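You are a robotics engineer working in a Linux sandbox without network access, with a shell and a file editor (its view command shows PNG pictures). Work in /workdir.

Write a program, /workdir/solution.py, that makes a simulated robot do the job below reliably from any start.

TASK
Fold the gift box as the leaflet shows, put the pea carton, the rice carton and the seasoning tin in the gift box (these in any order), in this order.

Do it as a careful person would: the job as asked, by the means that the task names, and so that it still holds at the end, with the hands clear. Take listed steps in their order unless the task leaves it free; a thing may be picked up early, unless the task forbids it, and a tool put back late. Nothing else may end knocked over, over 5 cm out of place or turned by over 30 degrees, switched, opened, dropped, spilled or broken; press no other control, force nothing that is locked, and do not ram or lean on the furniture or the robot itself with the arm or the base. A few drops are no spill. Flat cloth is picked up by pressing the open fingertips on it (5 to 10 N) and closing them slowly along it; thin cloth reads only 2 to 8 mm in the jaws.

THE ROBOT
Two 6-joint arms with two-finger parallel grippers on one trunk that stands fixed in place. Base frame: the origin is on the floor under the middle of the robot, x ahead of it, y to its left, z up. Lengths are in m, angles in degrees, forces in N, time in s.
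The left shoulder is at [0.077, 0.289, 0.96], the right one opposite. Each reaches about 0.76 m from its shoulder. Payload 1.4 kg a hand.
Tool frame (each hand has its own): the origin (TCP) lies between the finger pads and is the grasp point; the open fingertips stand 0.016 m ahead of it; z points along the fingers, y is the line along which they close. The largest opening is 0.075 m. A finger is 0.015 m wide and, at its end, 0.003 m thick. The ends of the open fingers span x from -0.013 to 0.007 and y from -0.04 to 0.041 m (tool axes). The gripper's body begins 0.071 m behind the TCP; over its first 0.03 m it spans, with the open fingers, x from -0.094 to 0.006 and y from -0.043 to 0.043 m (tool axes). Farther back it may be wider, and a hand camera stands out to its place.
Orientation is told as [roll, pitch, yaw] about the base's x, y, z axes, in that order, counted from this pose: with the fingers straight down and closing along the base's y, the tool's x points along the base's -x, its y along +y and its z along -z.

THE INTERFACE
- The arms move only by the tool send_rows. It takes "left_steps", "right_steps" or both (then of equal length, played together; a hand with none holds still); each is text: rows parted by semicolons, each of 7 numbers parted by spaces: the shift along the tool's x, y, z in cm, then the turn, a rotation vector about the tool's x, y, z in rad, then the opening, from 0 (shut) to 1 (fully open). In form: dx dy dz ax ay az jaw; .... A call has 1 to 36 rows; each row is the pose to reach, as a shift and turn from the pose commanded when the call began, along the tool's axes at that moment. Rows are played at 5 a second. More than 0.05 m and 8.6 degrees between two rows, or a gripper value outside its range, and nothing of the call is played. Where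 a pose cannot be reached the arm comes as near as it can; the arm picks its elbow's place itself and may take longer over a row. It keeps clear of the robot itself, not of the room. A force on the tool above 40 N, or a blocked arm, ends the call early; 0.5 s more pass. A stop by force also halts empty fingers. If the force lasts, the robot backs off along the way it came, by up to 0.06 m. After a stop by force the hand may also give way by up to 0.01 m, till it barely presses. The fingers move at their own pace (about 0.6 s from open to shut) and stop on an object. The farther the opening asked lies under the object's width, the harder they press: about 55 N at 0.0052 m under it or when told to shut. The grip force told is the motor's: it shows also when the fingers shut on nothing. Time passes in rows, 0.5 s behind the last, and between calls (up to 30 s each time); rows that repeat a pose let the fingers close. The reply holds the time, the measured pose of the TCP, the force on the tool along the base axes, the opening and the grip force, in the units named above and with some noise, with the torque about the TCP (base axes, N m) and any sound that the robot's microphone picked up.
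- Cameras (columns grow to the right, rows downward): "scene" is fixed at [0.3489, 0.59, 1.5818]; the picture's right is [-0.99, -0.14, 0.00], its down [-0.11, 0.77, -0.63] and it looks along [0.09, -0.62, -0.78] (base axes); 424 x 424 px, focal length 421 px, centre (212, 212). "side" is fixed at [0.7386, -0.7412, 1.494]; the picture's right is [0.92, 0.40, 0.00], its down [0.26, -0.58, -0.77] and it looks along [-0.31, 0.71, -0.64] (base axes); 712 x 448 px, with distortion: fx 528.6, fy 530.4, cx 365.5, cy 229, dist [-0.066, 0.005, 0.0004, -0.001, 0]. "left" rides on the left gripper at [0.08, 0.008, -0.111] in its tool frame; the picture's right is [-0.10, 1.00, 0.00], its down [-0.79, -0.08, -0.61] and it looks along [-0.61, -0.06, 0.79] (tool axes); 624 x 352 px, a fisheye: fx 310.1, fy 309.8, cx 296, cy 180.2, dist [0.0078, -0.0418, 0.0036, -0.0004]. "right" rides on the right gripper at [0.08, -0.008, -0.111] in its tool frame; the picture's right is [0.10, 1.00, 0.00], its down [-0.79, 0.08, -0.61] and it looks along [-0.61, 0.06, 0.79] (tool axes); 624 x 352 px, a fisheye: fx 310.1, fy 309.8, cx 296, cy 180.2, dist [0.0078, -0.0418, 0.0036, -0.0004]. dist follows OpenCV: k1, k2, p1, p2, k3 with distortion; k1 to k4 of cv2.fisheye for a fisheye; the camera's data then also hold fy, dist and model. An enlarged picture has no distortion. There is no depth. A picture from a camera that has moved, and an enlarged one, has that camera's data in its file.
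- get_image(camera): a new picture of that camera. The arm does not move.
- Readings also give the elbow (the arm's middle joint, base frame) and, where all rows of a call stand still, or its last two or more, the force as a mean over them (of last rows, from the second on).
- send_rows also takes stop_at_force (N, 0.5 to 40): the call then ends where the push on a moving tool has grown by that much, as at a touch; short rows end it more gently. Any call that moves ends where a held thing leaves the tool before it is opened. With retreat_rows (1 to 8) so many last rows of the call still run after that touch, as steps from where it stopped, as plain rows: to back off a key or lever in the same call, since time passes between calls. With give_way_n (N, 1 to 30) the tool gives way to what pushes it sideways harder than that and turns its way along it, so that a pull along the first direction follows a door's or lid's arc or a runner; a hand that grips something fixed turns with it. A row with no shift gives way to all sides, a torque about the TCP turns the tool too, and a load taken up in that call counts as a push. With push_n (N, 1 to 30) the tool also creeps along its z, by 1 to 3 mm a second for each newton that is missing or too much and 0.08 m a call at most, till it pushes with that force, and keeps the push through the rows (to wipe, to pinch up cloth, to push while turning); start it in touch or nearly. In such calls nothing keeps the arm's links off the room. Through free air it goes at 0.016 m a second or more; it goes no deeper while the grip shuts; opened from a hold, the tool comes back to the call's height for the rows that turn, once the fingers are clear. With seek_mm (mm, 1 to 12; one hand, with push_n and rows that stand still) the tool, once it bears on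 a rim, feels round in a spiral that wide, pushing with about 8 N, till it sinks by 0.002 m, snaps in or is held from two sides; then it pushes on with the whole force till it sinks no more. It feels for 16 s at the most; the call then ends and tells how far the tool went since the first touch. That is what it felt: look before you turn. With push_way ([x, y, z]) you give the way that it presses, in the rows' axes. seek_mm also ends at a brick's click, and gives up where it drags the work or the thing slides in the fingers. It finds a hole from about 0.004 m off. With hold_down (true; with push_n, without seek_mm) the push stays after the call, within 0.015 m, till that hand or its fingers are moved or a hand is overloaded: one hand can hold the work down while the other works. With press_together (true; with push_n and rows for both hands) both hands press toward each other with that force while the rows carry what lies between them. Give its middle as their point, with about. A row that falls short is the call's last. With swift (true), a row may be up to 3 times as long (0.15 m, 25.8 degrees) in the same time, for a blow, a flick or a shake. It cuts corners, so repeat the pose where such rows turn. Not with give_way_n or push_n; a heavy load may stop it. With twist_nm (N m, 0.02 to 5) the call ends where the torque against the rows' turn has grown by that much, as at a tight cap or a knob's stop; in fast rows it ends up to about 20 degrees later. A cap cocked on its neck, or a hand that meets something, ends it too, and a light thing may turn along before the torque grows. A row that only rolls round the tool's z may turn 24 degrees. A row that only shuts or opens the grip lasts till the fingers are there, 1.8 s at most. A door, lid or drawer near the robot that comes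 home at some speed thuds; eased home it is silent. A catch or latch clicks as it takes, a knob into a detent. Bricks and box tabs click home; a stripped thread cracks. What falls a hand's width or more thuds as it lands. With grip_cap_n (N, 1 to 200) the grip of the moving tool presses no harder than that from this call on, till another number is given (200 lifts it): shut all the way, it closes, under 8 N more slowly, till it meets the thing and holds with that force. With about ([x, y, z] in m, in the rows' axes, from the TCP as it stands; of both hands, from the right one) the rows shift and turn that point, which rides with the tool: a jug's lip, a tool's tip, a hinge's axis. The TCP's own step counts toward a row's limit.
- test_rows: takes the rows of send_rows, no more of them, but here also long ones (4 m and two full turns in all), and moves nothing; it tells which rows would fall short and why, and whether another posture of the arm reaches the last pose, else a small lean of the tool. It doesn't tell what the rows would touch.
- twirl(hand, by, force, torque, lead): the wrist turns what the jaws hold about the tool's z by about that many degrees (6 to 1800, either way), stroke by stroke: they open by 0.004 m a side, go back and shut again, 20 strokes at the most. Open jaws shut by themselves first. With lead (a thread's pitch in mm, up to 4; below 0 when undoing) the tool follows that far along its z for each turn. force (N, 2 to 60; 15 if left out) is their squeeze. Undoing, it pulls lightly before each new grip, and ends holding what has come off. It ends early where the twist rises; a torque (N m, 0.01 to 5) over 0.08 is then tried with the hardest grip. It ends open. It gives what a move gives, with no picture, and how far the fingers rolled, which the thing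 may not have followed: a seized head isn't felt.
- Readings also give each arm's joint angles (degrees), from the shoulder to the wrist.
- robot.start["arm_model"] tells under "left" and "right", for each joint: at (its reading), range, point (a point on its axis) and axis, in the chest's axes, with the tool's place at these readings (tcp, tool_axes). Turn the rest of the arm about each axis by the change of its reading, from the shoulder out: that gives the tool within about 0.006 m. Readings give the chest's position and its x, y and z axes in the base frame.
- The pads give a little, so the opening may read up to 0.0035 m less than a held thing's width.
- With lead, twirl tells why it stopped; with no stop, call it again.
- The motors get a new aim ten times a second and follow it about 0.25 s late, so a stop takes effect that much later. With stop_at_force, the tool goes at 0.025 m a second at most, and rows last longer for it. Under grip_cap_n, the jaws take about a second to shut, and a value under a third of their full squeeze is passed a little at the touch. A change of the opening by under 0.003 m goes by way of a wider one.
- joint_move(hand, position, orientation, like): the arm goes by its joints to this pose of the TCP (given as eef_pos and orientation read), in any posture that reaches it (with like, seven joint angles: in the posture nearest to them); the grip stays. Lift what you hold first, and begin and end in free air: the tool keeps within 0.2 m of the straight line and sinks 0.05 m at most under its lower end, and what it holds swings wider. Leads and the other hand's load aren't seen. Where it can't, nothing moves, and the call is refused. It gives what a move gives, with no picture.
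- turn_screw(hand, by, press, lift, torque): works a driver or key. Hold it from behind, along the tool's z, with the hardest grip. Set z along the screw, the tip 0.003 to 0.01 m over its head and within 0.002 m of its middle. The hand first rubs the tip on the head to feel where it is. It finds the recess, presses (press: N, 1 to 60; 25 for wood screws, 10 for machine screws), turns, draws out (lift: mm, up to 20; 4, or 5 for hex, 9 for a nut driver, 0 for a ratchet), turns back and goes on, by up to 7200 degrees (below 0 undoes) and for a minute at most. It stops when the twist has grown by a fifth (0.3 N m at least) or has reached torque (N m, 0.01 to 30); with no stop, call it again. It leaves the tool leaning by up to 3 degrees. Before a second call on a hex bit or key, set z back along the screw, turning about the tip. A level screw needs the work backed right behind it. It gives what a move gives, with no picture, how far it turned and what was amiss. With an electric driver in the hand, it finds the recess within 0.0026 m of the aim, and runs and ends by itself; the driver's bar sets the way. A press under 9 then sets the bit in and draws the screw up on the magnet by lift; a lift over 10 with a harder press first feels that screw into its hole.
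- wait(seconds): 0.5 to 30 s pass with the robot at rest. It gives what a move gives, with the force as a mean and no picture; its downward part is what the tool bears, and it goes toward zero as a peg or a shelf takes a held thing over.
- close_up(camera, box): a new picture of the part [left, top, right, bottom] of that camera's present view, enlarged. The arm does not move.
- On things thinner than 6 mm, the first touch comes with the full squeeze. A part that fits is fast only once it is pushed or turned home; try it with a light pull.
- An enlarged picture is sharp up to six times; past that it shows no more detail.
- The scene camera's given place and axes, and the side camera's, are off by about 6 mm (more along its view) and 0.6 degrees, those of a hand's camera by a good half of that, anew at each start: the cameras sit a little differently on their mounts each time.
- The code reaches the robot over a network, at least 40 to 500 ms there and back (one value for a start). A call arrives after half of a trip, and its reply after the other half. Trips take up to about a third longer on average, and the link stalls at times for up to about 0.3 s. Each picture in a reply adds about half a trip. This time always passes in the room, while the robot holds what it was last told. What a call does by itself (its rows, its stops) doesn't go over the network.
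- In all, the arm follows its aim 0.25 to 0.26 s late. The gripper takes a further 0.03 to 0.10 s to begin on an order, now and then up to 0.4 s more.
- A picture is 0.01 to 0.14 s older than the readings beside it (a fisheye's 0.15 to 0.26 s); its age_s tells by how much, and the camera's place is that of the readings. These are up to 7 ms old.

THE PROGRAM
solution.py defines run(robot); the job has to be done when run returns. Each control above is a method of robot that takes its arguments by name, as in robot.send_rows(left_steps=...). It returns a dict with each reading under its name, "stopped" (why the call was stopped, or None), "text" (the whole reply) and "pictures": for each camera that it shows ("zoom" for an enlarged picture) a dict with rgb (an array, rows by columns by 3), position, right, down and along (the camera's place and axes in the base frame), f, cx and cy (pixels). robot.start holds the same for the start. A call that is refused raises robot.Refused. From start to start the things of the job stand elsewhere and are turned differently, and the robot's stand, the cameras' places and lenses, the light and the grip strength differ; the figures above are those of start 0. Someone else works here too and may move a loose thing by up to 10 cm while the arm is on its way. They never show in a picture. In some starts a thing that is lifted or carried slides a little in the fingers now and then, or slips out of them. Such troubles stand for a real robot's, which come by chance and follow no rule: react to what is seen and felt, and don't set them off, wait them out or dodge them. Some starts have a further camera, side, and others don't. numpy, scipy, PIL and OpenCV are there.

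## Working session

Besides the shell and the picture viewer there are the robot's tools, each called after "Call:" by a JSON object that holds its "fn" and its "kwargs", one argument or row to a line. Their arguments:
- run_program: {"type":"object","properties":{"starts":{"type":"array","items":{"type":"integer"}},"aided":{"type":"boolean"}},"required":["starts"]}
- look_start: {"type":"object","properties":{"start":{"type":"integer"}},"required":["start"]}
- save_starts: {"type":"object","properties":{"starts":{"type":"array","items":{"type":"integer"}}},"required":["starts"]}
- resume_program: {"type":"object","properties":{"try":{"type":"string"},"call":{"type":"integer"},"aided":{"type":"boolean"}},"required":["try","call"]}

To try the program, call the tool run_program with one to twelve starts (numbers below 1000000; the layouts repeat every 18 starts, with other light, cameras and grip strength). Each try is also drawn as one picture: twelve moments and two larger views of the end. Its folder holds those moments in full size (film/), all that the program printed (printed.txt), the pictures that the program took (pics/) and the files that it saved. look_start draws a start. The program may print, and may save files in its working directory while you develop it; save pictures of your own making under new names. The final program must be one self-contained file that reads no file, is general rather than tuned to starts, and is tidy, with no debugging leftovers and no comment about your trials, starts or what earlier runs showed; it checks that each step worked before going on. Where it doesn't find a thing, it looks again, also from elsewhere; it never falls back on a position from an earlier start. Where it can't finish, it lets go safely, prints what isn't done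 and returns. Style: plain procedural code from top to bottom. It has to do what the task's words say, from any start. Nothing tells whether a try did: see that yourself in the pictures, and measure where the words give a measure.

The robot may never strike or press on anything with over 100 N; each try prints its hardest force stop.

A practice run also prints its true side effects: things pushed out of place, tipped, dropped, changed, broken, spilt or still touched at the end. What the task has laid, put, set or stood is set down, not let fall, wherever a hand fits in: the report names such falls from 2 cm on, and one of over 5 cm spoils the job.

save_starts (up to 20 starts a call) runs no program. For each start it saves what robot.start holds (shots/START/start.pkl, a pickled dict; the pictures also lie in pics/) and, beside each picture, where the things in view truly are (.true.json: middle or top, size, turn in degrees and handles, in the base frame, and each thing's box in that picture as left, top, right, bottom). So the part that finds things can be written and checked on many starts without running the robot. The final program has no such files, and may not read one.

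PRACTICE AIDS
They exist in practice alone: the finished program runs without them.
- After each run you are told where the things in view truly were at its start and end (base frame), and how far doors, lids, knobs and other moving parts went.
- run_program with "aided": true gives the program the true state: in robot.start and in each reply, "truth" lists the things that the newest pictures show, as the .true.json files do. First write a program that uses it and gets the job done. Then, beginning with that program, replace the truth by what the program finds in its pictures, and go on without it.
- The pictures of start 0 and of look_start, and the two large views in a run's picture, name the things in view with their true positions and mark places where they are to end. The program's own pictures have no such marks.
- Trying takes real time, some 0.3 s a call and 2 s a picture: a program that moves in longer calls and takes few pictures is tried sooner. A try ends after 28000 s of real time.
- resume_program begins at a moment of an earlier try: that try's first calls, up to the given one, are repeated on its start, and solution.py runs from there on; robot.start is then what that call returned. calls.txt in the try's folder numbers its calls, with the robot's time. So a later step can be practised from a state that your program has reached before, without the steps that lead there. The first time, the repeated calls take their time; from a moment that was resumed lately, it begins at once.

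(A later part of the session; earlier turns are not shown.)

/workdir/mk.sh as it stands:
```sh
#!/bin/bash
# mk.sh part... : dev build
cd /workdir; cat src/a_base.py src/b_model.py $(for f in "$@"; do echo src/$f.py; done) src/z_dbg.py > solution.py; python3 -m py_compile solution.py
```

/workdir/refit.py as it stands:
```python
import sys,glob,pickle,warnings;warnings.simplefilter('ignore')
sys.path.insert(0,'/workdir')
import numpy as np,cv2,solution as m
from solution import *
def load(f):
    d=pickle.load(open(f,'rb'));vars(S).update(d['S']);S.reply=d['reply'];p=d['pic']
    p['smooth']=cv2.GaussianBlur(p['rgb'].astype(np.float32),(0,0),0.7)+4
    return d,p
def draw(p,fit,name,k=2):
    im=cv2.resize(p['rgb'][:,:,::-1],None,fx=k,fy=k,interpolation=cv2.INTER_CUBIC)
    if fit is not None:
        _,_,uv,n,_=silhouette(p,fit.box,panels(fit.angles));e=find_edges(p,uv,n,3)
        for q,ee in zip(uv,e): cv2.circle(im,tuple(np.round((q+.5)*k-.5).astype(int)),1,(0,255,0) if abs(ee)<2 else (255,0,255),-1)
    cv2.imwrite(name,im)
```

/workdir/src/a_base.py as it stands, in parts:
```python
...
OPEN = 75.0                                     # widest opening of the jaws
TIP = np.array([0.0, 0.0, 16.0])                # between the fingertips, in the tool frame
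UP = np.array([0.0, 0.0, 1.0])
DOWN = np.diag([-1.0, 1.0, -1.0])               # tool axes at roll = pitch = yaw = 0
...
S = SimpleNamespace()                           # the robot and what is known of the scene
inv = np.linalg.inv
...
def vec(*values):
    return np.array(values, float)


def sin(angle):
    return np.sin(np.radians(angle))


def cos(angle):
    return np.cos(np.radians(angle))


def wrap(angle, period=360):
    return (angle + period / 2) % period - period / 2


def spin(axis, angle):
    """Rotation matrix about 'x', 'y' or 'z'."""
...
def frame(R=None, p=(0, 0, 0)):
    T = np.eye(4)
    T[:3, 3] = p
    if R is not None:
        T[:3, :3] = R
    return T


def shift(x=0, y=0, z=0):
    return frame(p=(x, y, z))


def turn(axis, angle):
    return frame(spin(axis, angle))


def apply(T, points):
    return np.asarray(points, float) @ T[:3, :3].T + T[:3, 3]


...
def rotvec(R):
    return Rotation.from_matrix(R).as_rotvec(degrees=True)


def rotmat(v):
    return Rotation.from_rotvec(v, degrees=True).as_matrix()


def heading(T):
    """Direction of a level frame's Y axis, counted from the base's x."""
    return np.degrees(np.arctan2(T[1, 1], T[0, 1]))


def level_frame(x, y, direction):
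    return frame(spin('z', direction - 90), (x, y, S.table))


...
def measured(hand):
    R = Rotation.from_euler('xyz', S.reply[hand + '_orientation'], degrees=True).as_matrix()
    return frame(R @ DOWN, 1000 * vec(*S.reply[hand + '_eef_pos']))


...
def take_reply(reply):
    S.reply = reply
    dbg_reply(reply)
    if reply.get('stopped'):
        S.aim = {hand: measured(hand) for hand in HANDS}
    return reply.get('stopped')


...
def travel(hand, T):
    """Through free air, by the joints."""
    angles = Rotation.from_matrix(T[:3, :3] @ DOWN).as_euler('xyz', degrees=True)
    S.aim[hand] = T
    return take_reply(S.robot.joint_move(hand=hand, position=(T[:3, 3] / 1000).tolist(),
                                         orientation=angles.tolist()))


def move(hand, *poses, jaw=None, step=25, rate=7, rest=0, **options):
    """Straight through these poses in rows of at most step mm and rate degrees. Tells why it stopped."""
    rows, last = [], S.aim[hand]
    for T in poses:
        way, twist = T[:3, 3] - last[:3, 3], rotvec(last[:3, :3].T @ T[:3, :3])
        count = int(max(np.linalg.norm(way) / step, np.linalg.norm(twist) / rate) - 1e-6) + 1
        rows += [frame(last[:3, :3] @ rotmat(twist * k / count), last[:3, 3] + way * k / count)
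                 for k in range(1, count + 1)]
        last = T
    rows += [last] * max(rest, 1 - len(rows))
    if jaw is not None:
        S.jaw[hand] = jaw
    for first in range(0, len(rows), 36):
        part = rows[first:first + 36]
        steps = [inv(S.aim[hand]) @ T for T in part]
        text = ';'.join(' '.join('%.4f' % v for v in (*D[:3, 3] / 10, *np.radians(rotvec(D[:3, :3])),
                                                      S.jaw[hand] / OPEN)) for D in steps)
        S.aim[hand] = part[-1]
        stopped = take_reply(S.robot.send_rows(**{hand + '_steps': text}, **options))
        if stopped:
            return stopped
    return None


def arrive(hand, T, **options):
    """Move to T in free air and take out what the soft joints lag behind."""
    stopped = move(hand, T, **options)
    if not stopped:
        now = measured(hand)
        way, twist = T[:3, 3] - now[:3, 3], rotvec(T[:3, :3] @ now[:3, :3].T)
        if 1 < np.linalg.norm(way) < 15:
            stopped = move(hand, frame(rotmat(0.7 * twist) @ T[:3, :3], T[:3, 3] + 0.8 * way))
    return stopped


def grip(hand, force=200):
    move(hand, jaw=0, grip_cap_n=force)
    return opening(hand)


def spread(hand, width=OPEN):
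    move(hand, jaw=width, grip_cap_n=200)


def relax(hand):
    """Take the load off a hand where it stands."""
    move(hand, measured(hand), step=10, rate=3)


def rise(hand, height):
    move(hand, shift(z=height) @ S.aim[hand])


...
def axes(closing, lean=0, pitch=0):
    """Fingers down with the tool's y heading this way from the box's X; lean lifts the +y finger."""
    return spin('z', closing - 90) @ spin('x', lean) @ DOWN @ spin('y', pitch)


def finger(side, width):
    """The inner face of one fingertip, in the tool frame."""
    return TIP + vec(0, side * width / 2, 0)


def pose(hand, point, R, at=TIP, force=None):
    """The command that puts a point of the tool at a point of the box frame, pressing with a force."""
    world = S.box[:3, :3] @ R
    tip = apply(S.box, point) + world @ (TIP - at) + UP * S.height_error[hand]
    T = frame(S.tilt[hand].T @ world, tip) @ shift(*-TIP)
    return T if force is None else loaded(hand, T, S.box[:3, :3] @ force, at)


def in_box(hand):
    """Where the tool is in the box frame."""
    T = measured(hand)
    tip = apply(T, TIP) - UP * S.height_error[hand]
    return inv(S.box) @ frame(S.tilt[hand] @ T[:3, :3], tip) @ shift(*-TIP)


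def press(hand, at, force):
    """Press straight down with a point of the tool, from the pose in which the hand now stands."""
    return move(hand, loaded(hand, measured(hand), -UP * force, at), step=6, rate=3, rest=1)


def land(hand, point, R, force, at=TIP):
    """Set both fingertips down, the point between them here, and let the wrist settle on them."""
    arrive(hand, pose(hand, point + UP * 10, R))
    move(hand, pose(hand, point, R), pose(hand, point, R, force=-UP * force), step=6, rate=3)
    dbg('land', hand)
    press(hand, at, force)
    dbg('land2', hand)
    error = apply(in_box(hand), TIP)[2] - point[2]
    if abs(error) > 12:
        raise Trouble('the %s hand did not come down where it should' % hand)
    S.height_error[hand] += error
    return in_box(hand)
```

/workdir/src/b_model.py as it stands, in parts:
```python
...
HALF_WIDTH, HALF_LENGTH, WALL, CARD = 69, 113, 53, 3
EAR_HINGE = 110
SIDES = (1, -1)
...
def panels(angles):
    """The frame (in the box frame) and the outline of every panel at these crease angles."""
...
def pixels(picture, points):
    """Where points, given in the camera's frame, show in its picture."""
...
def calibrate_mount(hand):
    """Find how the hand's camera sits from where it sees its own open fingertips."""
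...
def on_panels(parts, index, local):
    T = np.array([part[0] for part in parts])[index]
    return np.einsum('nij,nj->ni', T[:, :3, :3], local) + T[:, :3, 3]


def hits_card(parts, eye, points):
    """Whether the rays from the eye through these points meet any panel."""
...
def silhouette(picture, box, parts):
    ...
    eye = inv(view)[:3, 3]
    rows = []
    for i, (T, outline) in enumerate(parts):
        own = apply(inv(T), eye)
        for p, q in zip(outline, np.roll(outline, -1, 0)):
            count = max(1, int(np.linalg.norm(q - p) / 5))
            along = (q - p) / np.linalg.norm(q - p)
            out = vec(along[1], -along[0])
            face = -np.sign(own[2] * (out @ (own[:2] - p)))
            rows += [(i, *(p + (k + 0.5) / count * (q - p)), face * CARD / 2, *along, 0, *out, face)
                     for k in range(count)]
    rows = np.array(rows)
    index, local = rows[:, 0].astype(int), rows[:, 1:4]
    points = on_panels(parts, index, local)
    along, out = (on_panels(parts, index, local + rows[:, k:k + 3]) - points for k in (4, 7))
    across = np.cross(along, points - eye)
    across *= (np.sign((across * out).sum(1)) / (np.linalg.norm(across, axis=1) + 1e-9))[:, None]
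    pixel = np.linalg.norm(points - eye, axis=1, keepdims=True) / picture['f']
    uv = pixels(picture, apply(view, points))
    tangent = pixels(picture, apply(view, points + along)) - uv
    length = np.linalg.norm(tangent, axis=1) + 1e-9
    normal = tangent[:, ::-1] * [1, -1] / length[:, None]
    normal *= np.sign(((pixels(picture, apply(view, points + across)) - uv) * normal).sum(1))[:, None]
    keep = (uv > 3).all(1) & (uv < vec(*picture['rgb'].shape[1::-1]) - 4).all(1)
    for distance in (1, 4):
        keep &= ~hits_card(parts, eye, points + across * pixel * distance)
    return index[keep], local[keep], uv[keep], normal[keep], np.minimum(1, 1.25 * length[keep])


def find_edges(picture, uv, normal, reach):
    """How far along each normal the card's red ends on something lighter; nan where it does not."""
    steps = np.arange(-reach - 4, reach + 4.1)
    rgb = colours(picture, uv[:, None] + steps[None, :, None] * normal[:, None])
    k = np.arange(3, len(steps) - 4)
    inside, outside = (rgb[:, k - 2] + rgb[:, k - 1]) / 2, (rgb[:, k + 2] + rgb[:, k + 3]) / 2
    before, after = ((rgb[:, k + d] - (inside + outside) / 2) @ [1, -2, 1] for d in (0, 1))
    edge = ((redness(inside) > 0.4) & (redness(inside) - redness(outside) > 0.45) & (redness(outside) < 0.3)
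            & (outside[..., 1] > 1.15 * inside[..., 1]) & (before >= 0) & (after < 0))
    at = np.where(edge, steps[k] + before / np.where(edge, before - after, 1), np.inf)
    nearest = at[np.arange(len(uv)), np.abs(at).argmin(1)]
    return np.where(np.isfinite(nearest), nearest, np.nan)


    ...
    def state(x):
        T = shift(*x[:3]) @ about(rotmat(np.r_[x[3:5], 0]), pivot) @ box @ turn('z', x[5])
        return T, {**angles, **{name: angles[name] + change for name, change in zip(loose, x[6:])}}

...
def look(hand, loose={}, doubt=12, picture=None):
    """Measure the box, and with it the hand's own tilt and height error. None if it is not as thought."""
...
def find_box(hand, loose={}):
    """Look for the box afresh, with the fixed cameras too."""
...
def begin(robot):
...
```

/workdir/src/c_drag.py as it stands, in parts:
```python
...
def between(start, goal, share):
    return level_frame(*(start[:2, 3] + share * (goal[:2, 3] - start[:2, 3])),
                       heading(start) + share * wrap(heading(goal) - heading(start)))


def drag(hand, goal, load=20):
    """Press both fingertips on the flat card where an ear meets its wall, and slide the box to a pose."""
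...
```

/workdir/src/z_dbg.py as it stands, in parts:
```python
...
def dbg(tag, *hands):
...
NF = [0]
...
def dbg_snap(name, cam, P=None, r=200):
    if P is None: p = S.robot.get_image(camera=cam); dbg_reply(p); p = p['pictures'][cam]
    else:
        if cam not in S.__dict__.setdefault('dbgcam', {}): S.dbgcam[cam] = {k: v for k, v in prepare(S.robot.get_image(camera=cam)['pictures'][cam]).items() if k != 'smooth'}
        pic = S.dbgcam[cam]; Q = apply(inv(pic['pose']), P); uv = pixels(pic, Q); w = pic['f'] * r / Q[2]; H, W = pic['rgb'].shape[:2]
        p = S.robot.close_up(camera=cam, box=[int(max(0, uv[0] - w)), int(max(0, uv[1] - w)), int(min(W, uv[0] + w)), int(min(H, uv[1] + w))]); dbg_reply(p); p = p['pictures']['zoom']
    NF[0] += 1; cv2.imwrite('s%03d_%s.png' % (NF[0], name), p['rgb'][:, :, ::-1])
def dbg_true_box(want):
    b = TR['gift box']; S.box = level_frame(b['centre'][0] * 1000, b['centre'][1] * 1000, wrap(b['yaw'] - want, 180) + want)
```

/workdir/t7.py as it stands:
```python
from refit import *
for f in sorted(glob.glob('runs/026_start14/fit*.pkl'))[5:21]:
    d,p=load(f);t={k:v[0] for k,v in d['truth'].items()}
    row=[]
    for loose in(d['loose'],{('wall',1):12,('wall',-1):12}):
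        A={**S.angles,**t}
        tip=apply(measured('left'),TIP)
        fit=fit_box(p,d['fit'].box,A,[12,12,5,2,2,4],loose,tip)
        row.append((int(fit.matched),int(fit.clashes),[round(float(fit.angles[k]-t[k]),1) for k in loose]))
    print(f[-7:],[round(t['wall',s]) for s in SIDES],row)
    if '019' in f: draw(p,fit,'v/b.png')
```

View /workdir/v/b.png

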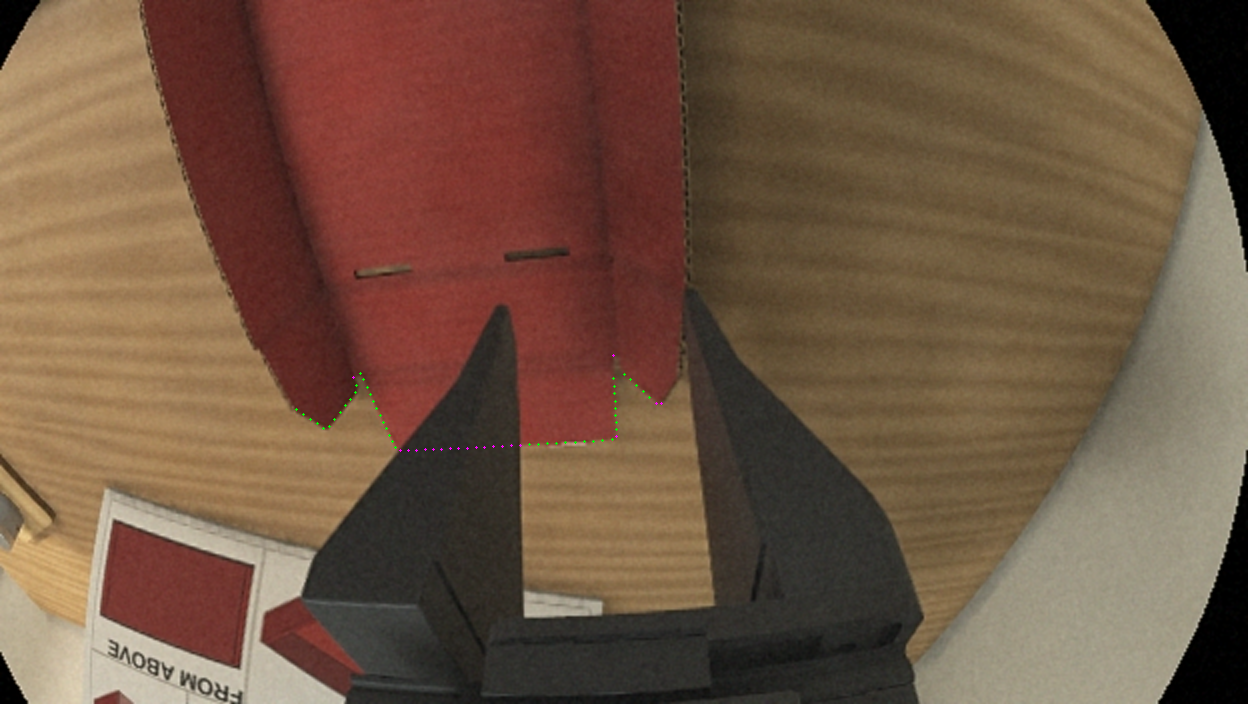

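```bash
cd /workdir && python3 - <<'E'
p='src/b_model.py';s=open(p).read()
old=s[s.index("            face = -np.sign(own[2]"):s.index("def find_edges")]
new='''            face = -np.sign(own[2] * (out @ (own[:2] - p)))
            rows += [(i, *(p + (k + 0.5) / count * (q - p)), face * CARD / 2, *along, 0, *out, face, np.sign(own[2]))
                     for k in range(count)]
    rows = np.array(rows)
    index, local = rows[:, 0].astype(int), rows[:, 1:4]
    points = on_panels(parts, index, local)
    along, out = (on_panels(parts, index, local + rows[:, k:k + 3]) - points for k in (4, 7))
    across = np.cross(along, points - eye)
    across *= (np.sign((across * out).sum(1)) / (np.linalg.norm(across, axis=1) + 1e-9))[:, None]
    pixel = np.linalg.norm(points - eye, axis=1, keepdims=True) / picture['f']
    keep = ~hits_card(parts, eye, points + across * pixel) & ~hits_card(parts, eye, points + 4 * across * pixel)
    local[:, 2] = rows[:, 10] * CARD / 2        # the cut edges are brown: the red ends on the near face
    points = on_panels(parts, index, local)
    uv = pixels(picture, apply(view, points))
    tangent = pixels(picture, apply(view, points + along)) - uv
    length = np.linalg.norm(tangent, axis=1) + 1e-9
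    normal = tangent[:, ::-1] * [1, -1] / length[:, None]
    normal *= np.sign(((pixels(picture, apply(view, points + across)) - uv) * normal).sum(1))[:, None]
    keep &= (uv > 3).all(1) & (uv < vec(*picture['rgb'].shape[1::-1]) - 4).all(1)
    return index[keep], local[keep], uv[keep], normal[keep], np.minimum(1, 1.25 * length[keep])


'''
s=s.replace(old,new);open(p,'w').write(s)
E
./mk.sh c_drag d_walls x1; python3 t7.py
```

```text
006.pkl [0, 0] [(112, 0, [-0.7]), (111, 0, [-1.0, -0.5])]
007.pkl [21, 0] [(117, 7, [-1.8]), (118, 7, [-1.5, -0.7])]
008.pkl [21, 0] [(114, 1, [-0.6]), (114, 1, [-1.8, 0.0])]
009.pkl [34, 0] [(117, 0, [-1.3]), (116, 0, [-0.8, -0.8])]
010.pkl [49, 1] [(114, 0, [0.4]), (114, 0, [0.2, -1.0])]
011.pkl [56, 1] [(112, 0, [0.6]), (112, 0, [0.9, -0.5])]
012.pkl [66, 1] [(114, 2, [0.8]), (114, 2, [0.8, -0.3])]
013.pkl [73, 1] [(115, 2, [0.7]), (114, 2, [0.6, 0.5])]
014.pkl [73, 1] [(108, 1, [-0.5]), (107, 3, [0.3, -2.5])]
015.pkl [72, 0] [(107, 0, [-1.9]), (107, 0, [0.4, -1.4])]
016.pkl [72, 0] [(115, 1, [-1.0]), (115, 0, [-1.0, -2.9])]
017.pkl [72, 20] [(87, 7, [-1.5]), (86, 6, [0.9, -1.4])]
018.pkl [72, 49] [(99, 0, [-1.0]), (100, 0, [1.0, -1.5])]
019.pkl [72, 58] [(103, 0, [-0.4]), (103, 0, [1.6, -0.2])]
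020.pkl [72, 66] [(105, 1, [-0.4]), (102, 1, [0.7, -0.0])]
021.pkl [71, 73] [(105, 1, [-0.9]), (105, 2, [0.9, -1.1])]
```

```bash
cd /workdir && python3 - <<'E'
p='src/a_base.py';s=open(p).read()
old=s[s.index('def move('):s.index('def arrive(')]
new='''def move(hand, *poses, jaw=None, step=25, rate=7, rest=0, **options):
    """Straight through these poses, in rows of at most step mm and rate degrees. Tells why it stopped.

    jaw is one opening, or one for each pose."""
    poses = poses or [S.aim[hand]]
    rows, last = [], S.aim[hand]
    for T, width in zip(poses, np.broadcast_to(S.jaw[hand] if jaw is None else jaw, len(poses))):
        way, twist = T[:3, 3] - last[:3, 3], rotvec(last[:3, :3].T @ T[:3, :3])
        count = int(max(np.linalg.norm(way) / step, np.linalg.norm(twist) / rate) - 1e-6) + 1
        rows += [(frame(last[:3, :3] @ rotmat(twist * k / count), last[:3, 3] + way * k / count), width)
                 for k in range(1, count + 1)]
        last = T
    rows += rows[-1:] * rest
    for first in range(0, len(rows), 36):
        part = rows[first:first + 36]
        steps = [(inv(S.aim[hand]) @ T, width) for T, width in part]
        text = ';'.join(' '.join('%.4f' % v for v in (*D[:3, 3] / 10, *np.radians(rotvec(D[:3, :3])), width / OPEN))
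                        for D, width in steps)
        S.aim[hand], S.jaw[hand] = part[-1]
        stopped = take_reply(S.robot.send_rows(**{hand + '_steps': text}, **options))
        if stopped:
            return stopped
    return None


'''
s=s.replace(old,new)
s=s.replace('''def spread(hand, width=OPEN):
    move(hand, jaw=width, grip_cap_n=200)''','''def spread(hand, width=OPEN):
    if S.jaw[hand] != width:
        move(hand, jaw=width, grip_cap_n=200)''')
s=s.replace("    dbg('land', hand)\n","")
open(p,'w').write(s)
E
cat > src/d_walls.py <<'E'


# ---------------------------------------------------------------- the long walls

def pinch(hand, edge, closing, side, tilt=42, cap=16, load=25):
    """Crease a flat panel: one finger pins the card behind its hinge, the other draws its edge up."""
    R = axes(closing, -2.3 * side)
    outward = side * axes(closing)[:, 1]
    point = edge + outward * (6 - OPEN / 2) + UP * CARD / 2
    spread(hand)
    if land(hand, point, R, load, finger(-side, 0.25 * OPEN)) is None:
        return
    width = grip(hand, cap)
    dbg('pinch', hand)
    if width > 50:
        T, pin = in_box(hand), finger(-side, width)
        move(hand, *[pose(hand, apply(T, pin), rotmat(np.cross(outward, UP) * lean) @ T[:3, :3], pin,
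                          -3 * outward - load * UP) for lean in np.arange(6, tilt + 1, 6)], rate=8.5)
        dbg('   tilt', hand)
    spread(hand)
    move(hand, measured(hand), shift(z=40) @ measured(hand) @ shift(z=-30), step=15)


def wall_axes(s, lean):
    """Jaws across a long wall, the hand leaning this far toward the middle of the box."""
    return axes(180, -s * lean)


def along_wall():
    """The place along the walls where the left arm works most freely."""
    return np.clip(335 - S.box[0, 3], -50, 70)


def look_at_wall(hand, s, doubt):
    travel(hand, pose(hand, vec(s * 60, along_wall(), 95), wall_axes(s, 0)))
    loose = {('wall', s): doubt, ('wall', -s): 2}
    if not look(hand, loose) and not find_box(hand, loose):
        dbg('LOST')
    return S.angles['wall', s]


def fold_wall(hand, s, peak=138):
    """Take a partly raised wall between the jaws and bend it over, past upright."""
    angle = S.angles['wall', s]
    lean = max(angle - 90, -45)
    R, hinge = wall_axes(s, lean), vec(s * HALF_WIDTH, along_wall(), CARD / 2)
    edge = hinge + WALL * vec(s * cos(angle), 0, sin(angle))
    depth = np.clip((edge[2] - 5) / cos(lean), 0, 30)
    at = TIP + vec(0, -s * 7, -depth)
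    travel(hand, pose(hand, edge, R, at + UP * 60))
    arrive(hand, pose(hand, edge, R, at + UP * (depth + 10)), jaw=30)
    move(hand, pose(hand, edge, R, at), step=8)
    dbg('astride', hand)
    at = TIP + UP * (WALL - depth)
    move(hand, pose(hand, hinge, R, at), jaw=0, step=5, rest=3)
    dbg('gripped', hand)
    leans = np.linspace(lean, peak - 90, int((peak - 90 - lean) / 6) + 2)
    move(hand, *[pose(hand, hinge, wall_axes(s, a), at, -UP * 3) for a in leans], rest=1)
    dbg('over %d' % peak, hand)
    move(hand, *[pose(hand, hinge, wall_axes(s, a), at) for a in np.linspace(peak - 90, sprung(peak) - 85, 10)])
    spread(hand, 40)
    move(hand, measured(hand) @ shift(z=-60))
    S.angles['wall', s] = sprung(peak)


def sprung(peak):
    """The angle to which a crease springs back from the farthest that it was bent."""
    return 0.57 * (peak - 12)


def flatten_wall(hand, s, peak, load=22):
    """With one finger pinning the floor, lay the wall nearly flat on it with the other, to set the crease."""
    inside = min(57, OPEN - 6 - WALL * cos(S.angles['wall', s]))
    spread(hand)
    T = land(hand, vec(s * (HALF_WIDTH - inside + OPEN / 2), along_wall(), CARD / 2), wall_axes(s, -2.3), load,
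             finger(s, 0.8 * OPEN))
    if T is None:
        return
    pin, poses, widths = apply(T, finger(s, OPEN)), [], []
    path = [(OPEN - 2, 5), (OPEN - 6, 13)] + [(inside + 25 * cos(a) + 1.5 * sin(a), 25 * sin(a) - 1.5 * cos(a) - 1.5)
                                             for a in np.linspace(75, peak, 9)]
    for across, height in path:
        widths.append(np.hypot(across, height))
        R = spin('y', -s * (np.degrees(np.arctan2(height, across)) + 2.3)) @ T[:3, :3]
        poses.append(pose(hand, pin, R, finger(s, widths[-1]), -UP * load))
    move(hand, *poses, jaw=np.round(np.array(widths) / 3.2) * 3.2, rate=8, rest=2, grip_cap_n=25)
    dbg('flat %d' % peak, hand)
    move(hand, measured(hand), shift(s * 0, 0, 70) @ measured(hand), step=12)
    S.angles['wall', s] = sprung(peak)


def raise_wall(hand, s):
    angle, peak = look_at_wall(hand, s, 3), 166
    for _ in range(8):
        if angle > 84:
            return
        if angle < 17:
            pinch(hand, vec(s * (HALF_WIDTH + WALL * cos(angle)), along_wall(), 0), 180, -s)
            S.angles['wall', s] += 15
        elif angle < 62:
            fold_wall(hand, s)
        else:
            flatten_wall(hand, s, peak)
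            peak += 5
        angle = look_at_wall(hand, s, 12)
E
cat > src/e_ends.py <<'E'


# ---------------------------------------------------------------- the ends

def swap_ends():
    """Count the box's sides and ends from the other end."""
    S.box = S.box @ turn('z', 180)
    S.angles = {(name[0], *(-side for side in name[1:])): angle for name, angle in S.angles.items()}


def take_wall(hand, s, along, R, height=28):
    point = vec(s * (HALF_WIDTH + height / np.tan(np.radians(S.angles['wall', s]))), along, height)
    travel(hand, pose(hand, point, R, TIP + UP * 70))
    move(hand, pose(hand, point, R, TIP + UP * 30), jaw=50)
    arrive(hand, pose(hand, point, R), step=12)
    width = grip(hand)
    dbg('take', hand)
    return 1 < width < 6


def let_go(hand, width=30):
    relax(hand)
    spread(hand, width)
    move(hand, S.aim[hand] @ shift(z=-70))


def carry(*goals):
    """Slide the box through these poses by one long wall."""
    take_wall('left', 1, 0, axes(180))
    held = inv(S.box) @ S.aim['left']
    move('left', *[between(start, goal, share) @ held for start, goal in zip([S.box, *goals], goals)
                   for share in np.linspace(0, 1, int(abs(wrap(heading(goal) - heading(start))) / 7) + 2)[1:]], step=18)
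    S.box = goals[-1]
    dbg('carried', 'left')
    let_go('left')


def hold():
    travel('left', pose('left', vec(0, 200, 150), axes(90)))
    travel('right', frame(spin('z', heading(S.box)) @ DOWN, apply(S.box, (60, -210, 150))))
    spread('right')
    if 'right' not in S.mount: calibrate_mount('right')
    look('right', {('wall', 1): 3, ('wall', -1): 3}, 15) or find_box('right')
    take_wall('right', 1, -70, axes(180, 0, -35))
    press('right', TIP, 8)
    dbg('held', 'right')


def look_at_end(loose):
    travel('left', pose('left', vec(0, 140, 110), axes(90)))
    loose = {('wall', 1): 3, ('wall', -1): 3, **loose}
    if not look('left', loose, 15) and not find_box('left', loose):
        dbg('LOST')


def fold_ear(s, peak=160):
    hand, closing, lever, height = 'left', 90 - 90 * s, 42, 31
    angle = S.angles['ear', s, 1]
    hinge, at = vec(s * HALF_WIDTH, EAR_HINGE, height), TIP - vec(s * lever, 0, 0)
    R = lambda a: axes(closing + s * a)
    leaning = hinge + vec(s * height / np.tan(np.radians(S.angles['wall', s])), 0, 0)
    travel(hand, pose(hand, leaning + UP * 60, R(angle), at))
    move(hand, pose(hand, leaning + UP * 30, R(angle), at), jaw=45)
    arrive(hand, pose(hand, leaning, R(angle), at), step=12)
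    grip(hand)
    dbg('ear', hand)
    move(hand, *[pose(hand, hinge, R(a), at) for a in np.linspace(angle, peak, int((peak - angle) / 6.5) + 2)], rest=1)
    dbg('ear over', hand, 'right')
    move(hand, *[pose(hand, hinge, R(a), at) for a in np.linspace(peak, 90, 12)])
    spread(hand, 25)
    rise(hand, 70)
    S.angles['ear', s, 1] = sprung(peak)


def flap_tip():
    return apply(panels(S.angles)[6][0], (0, 51, 0))


def lift_flap():
    for _ in range(4):
        tip = flap_tip()
        if tip[2] > 16:
            return
        pinch('left', vec(0, tip[1], 0), 90, 1)
        S.angles['top', 1] += 12
        S.angles['inner', 1] += 8
        look_at_end({('top', 1): 10, ('inner', 1): 6})


def roll_end():
    hand, tip = 'left', flap_tip()
    lead = lambda y, z, lean, width: pose(hand, vec(0, y, z), axes(90, -lean), finger(-1, width))
    spread(hand, 0)
    travel(hand, lead(tip[1] + 20, 60, 25, 0))
    arrive(hand, lead(tip[1] + 16, 6, 25, 0), step=15)
    dbg('behind', hand)
    arc = [(HALF_LENGTH + r * cos(a), r * sin(a), 25, 0) for a, r in ((4, 108), (15, 103), (30, 96), (45, 91), (60, 88), (75, 86), (95, 85))]
    for part in (arc[:3], arc[3:], [(88, 78, 25, 0)], [(80, 66, 20, 60)], [(77, 52, 15, 60)], [(80, 38, 8, 48)], [(88, 27, 0, 36)]):
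        move(hand, *[lead(*p) for p in part], jaw=[p[3] for p in part], step=8)
        dbg('roll %s' % (np.array(part[-1]),), hand); dbg_snap('roll', 'side', apply(S.box, (0, 110, 50)), 130)
    move(hand, lead(109.5, 20, 0, 0), jaw=0, step=8, rest=4)
    dbg('squeezed', hand); dbg_snap('roll', 'side', apply(S.box, (0, 110, 50)), 130)
    for lean in (8, -8, 0):
        move(hand, pose(hand, vec(0, 109.5, 3), axes(90, lean), TIP + UP * 17, -UP * 5), rate=3)
        dbg('wiggle', hand)
    let_go(hand, 50)
    dbg('rolled', hand); dbg_snap('roll', 'side', apply(S.box, (0, 110, 50)), 130)
E
cat > src/x1.py <<'E'


def run(robot):
    begin(robot); dbg_true_box(90)
    travel('right', frame(DOWN, (250, -350, 980)))
    h = 'left'
    travel(h, pose(h, (0, 0, 150), axes(90))); calibrate_mount(h); look(h)
    for k in range(3):
        drag(h, level_frame(310, 350, -10))
        travel(h, frame(DOWN, (280, 300, 950))); find_box(h); dbg('turned %s %.0f' % (S.box[:2, 3], heading(S.box)), h)
        if abs(heading(S.box)) < 25: break
    for s in SIDES:
        raise_wall(h, s)
    carry(level_frame(330, 280, 80), level_frame(340, 225, 80))
    dbg_save()
    hold()
    for s in SIDES:
        look_at_end({})
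        fold_ear(s)
    look_at_end({})
    lift_flap()
    dbg_save()
    roll_end()
E
cat >> src/z_dbg.py <<'E'
def dbg_save():
    NF[0] += 1; dbg('SAVE state%03d' % NF[0])
    pickle.dump({k: v for k, v in vars(S).items() if k not in ('robot', 'reply', 'dbgcam')}, open('state%03d.pkl' % NF[0], 'wb'))
def dbg_load(blob):
    import base64; vars(S).update(pickle.loads(base64.b64decode(blob)))
E
cat > st.sh <<'E'
#!/bin/bash
# st.sh state.pkl -> src/state.py holding STATE
echo "STATE = '$(base64 -w0 $1)'" > /workdir/src/state.py
E
chmod +x st.sh; ./mk.sh c_drag d_walls e_ends x1
```

```text
(no output)
```

Call:
{"fn": "run_program", "kwargs": {
  "starts": [14],
  "aided": true
}}

```text
start 14: the program ran to its end; ended at 411 s after 272 calls; force stops 1, the hardest at 40 N; side effects: gift back is still touched; picture: runs/027_start14/film.png
truly, at the start (base frame, m): gift box middle [0.41, 0.142, 0.741], turned -94.0 degrees; pea carton middle [0.53, -0.313, 0.772], turned -153.0 degrees; gift box inside top [0.414, 0.142, 0.743], turned -94.0 degrees; rice carton middle [0.492, -0.238, 0.772], turned -153.0 degrees; seasoning tin middle [0.615, -0.223, 0.772], turned 117.0 degrees; gift box front wall middle [0.314, 0.149, 0.741], turned to 0.0 degrees (shut 90.0, open 0.0); gift box right front ear middle [0.306, 0.008, 0.741], turned to 0.0 degrees (shut 90.0, open 0.0); gift box right outer wall middle [0.401, 0.003, 0.741], turned to 0.0 degrees (shut 90.0, open 0.0); gift box right wall top middle [0.399, -0.027, 0.741], turned to 0.0 degrees (shut 90.0, open 0.0); gift box right inner wall middle [0.397, -0.056, 0.741], turned to 0.0 degrees (shut 90.0, open 0.0); gift box back wall middle [0.505, 0.136, 0.741], turned to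 0.0 degrees (shut 90.0, open 0.0); gift box right back ear middle [0.495, -0.004, 0.741], turned to 0.0 degrees (shut 90.0, open 0.0); gift box left front ear middle [0.325, 0.289, 0.741], turned to 0.0 degrees (shut 90.0, open 0.0); gift box left outer wall middle [0.419, 0.282, 0.741], turned to 0.0 degrees (shut 90.0, open 0.0); gift box left wall top middle [0.421, 0.312, 0.741], turned to 0.0 degrees (shut 90.0, open 0.0); gift box left back ear middle [0.513, 0.277, 0.741], turned to 0.0 degrees (shut 90.0, open 0.0)
truly, at the end (base frame, m): gift box middle [0.352, 0.23, 0.742], turned -103.0 degrees; pea carton middle [0.53, -0.313, 0.772], turned -153.0 degrees; gift box inside top [0.356, 0.229, 0.743], turned -103.0 degrees; rice carton middle [0.492, -0.238, 0.772], turned -153.0 degrees; seasoning tin middle [0.615, -0.223, 0.772], turned 117.0 degrees; gift box right back ear middle [0.389, 0.077, 0.767], turned to -1.0 degrees (shut 90.0, open 0.0); gift box left front ear middle [0.332, 0.35, 0.774], turned to 84.6 degrees (shut 90.0, open 0.0); gift box back wall middle [0.42, 0.214, 0.768], turned to 89.6 degrees (shut 90.0, open 0.0); gift box left back ear middle [0.416, 0.334, 0.767], turned to 79.0 degrees (shut 90.0, open 0.0); gift box right outer wall middle [0.321, 0.093, 0.742], turned to 0.4 degrees (shut 90.0, open 0.0); gift box left outer wall middle [0.383, 0.366, 0.742], turned to 0.3 degrees (shut 90.0, open 0.0); gift box right wall top middle [0.314, 0.064, 0.742], turned to -0.0 degrees (shut 90.0, open 0.0); gift box left wall top middle [0.39, 0.395, 0.743], turned to 22.4 degrees (shut 90.0, open 0.0); gift box left inner wall middle [0.396, 0.42, 0.757], turned to 6.6 degrees (shut 90.0, open 0.0); gift box right inner wall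 middle [0.308, 0.035, 0.742], turned to 0.0 degrees (shut 90.0, open 0.0); gift box front wall middle [0.278, 0.247, 0.767], turned to 74.0 degrees (shut 90.0, open 0.0)
truly, parts that move: gift box front wall turns from 90 (shut) to 0 (open) degrees: 0 at the start, 0 to 134.4 on the way, 74 at the end; gift box right front ear turns from 90 (shut) to 0 (open) degrees: 0 at the start, -1.4 to 0.2 on the way, -1 at the end; gift box right outer wall turns from 90 (shut) to 0 (open) degrees: 0 at the start, -0.2 to 1.7 on the way, 0.4 at the end; gift box right wall top turns from 90 (shut) to 0 (open) degrees: 0 at the start, -0.1 to 0 on the way, -0 at the end; gift box right inner wall turns from 90 (shut) to 0 (open) degrees: 0 at the start, 0 to 0 on the way, 0 at the end; gift box back wall turns from 90 (shut) to 0 (open) degrees: 0 at the start, 0 to 137.8 on the way, 89.6 at the end; gift box right back ear turns from 90 (shut) to 0 (open) degrees: 0 at the start, -2.8 to 0.4 on the way, -1 at the end; gift box left front ear turns from 90 (shut) to 0 (open) degrees: 0 at the start, -1.4 to 161.1 on the way, 84.6 at the end
```

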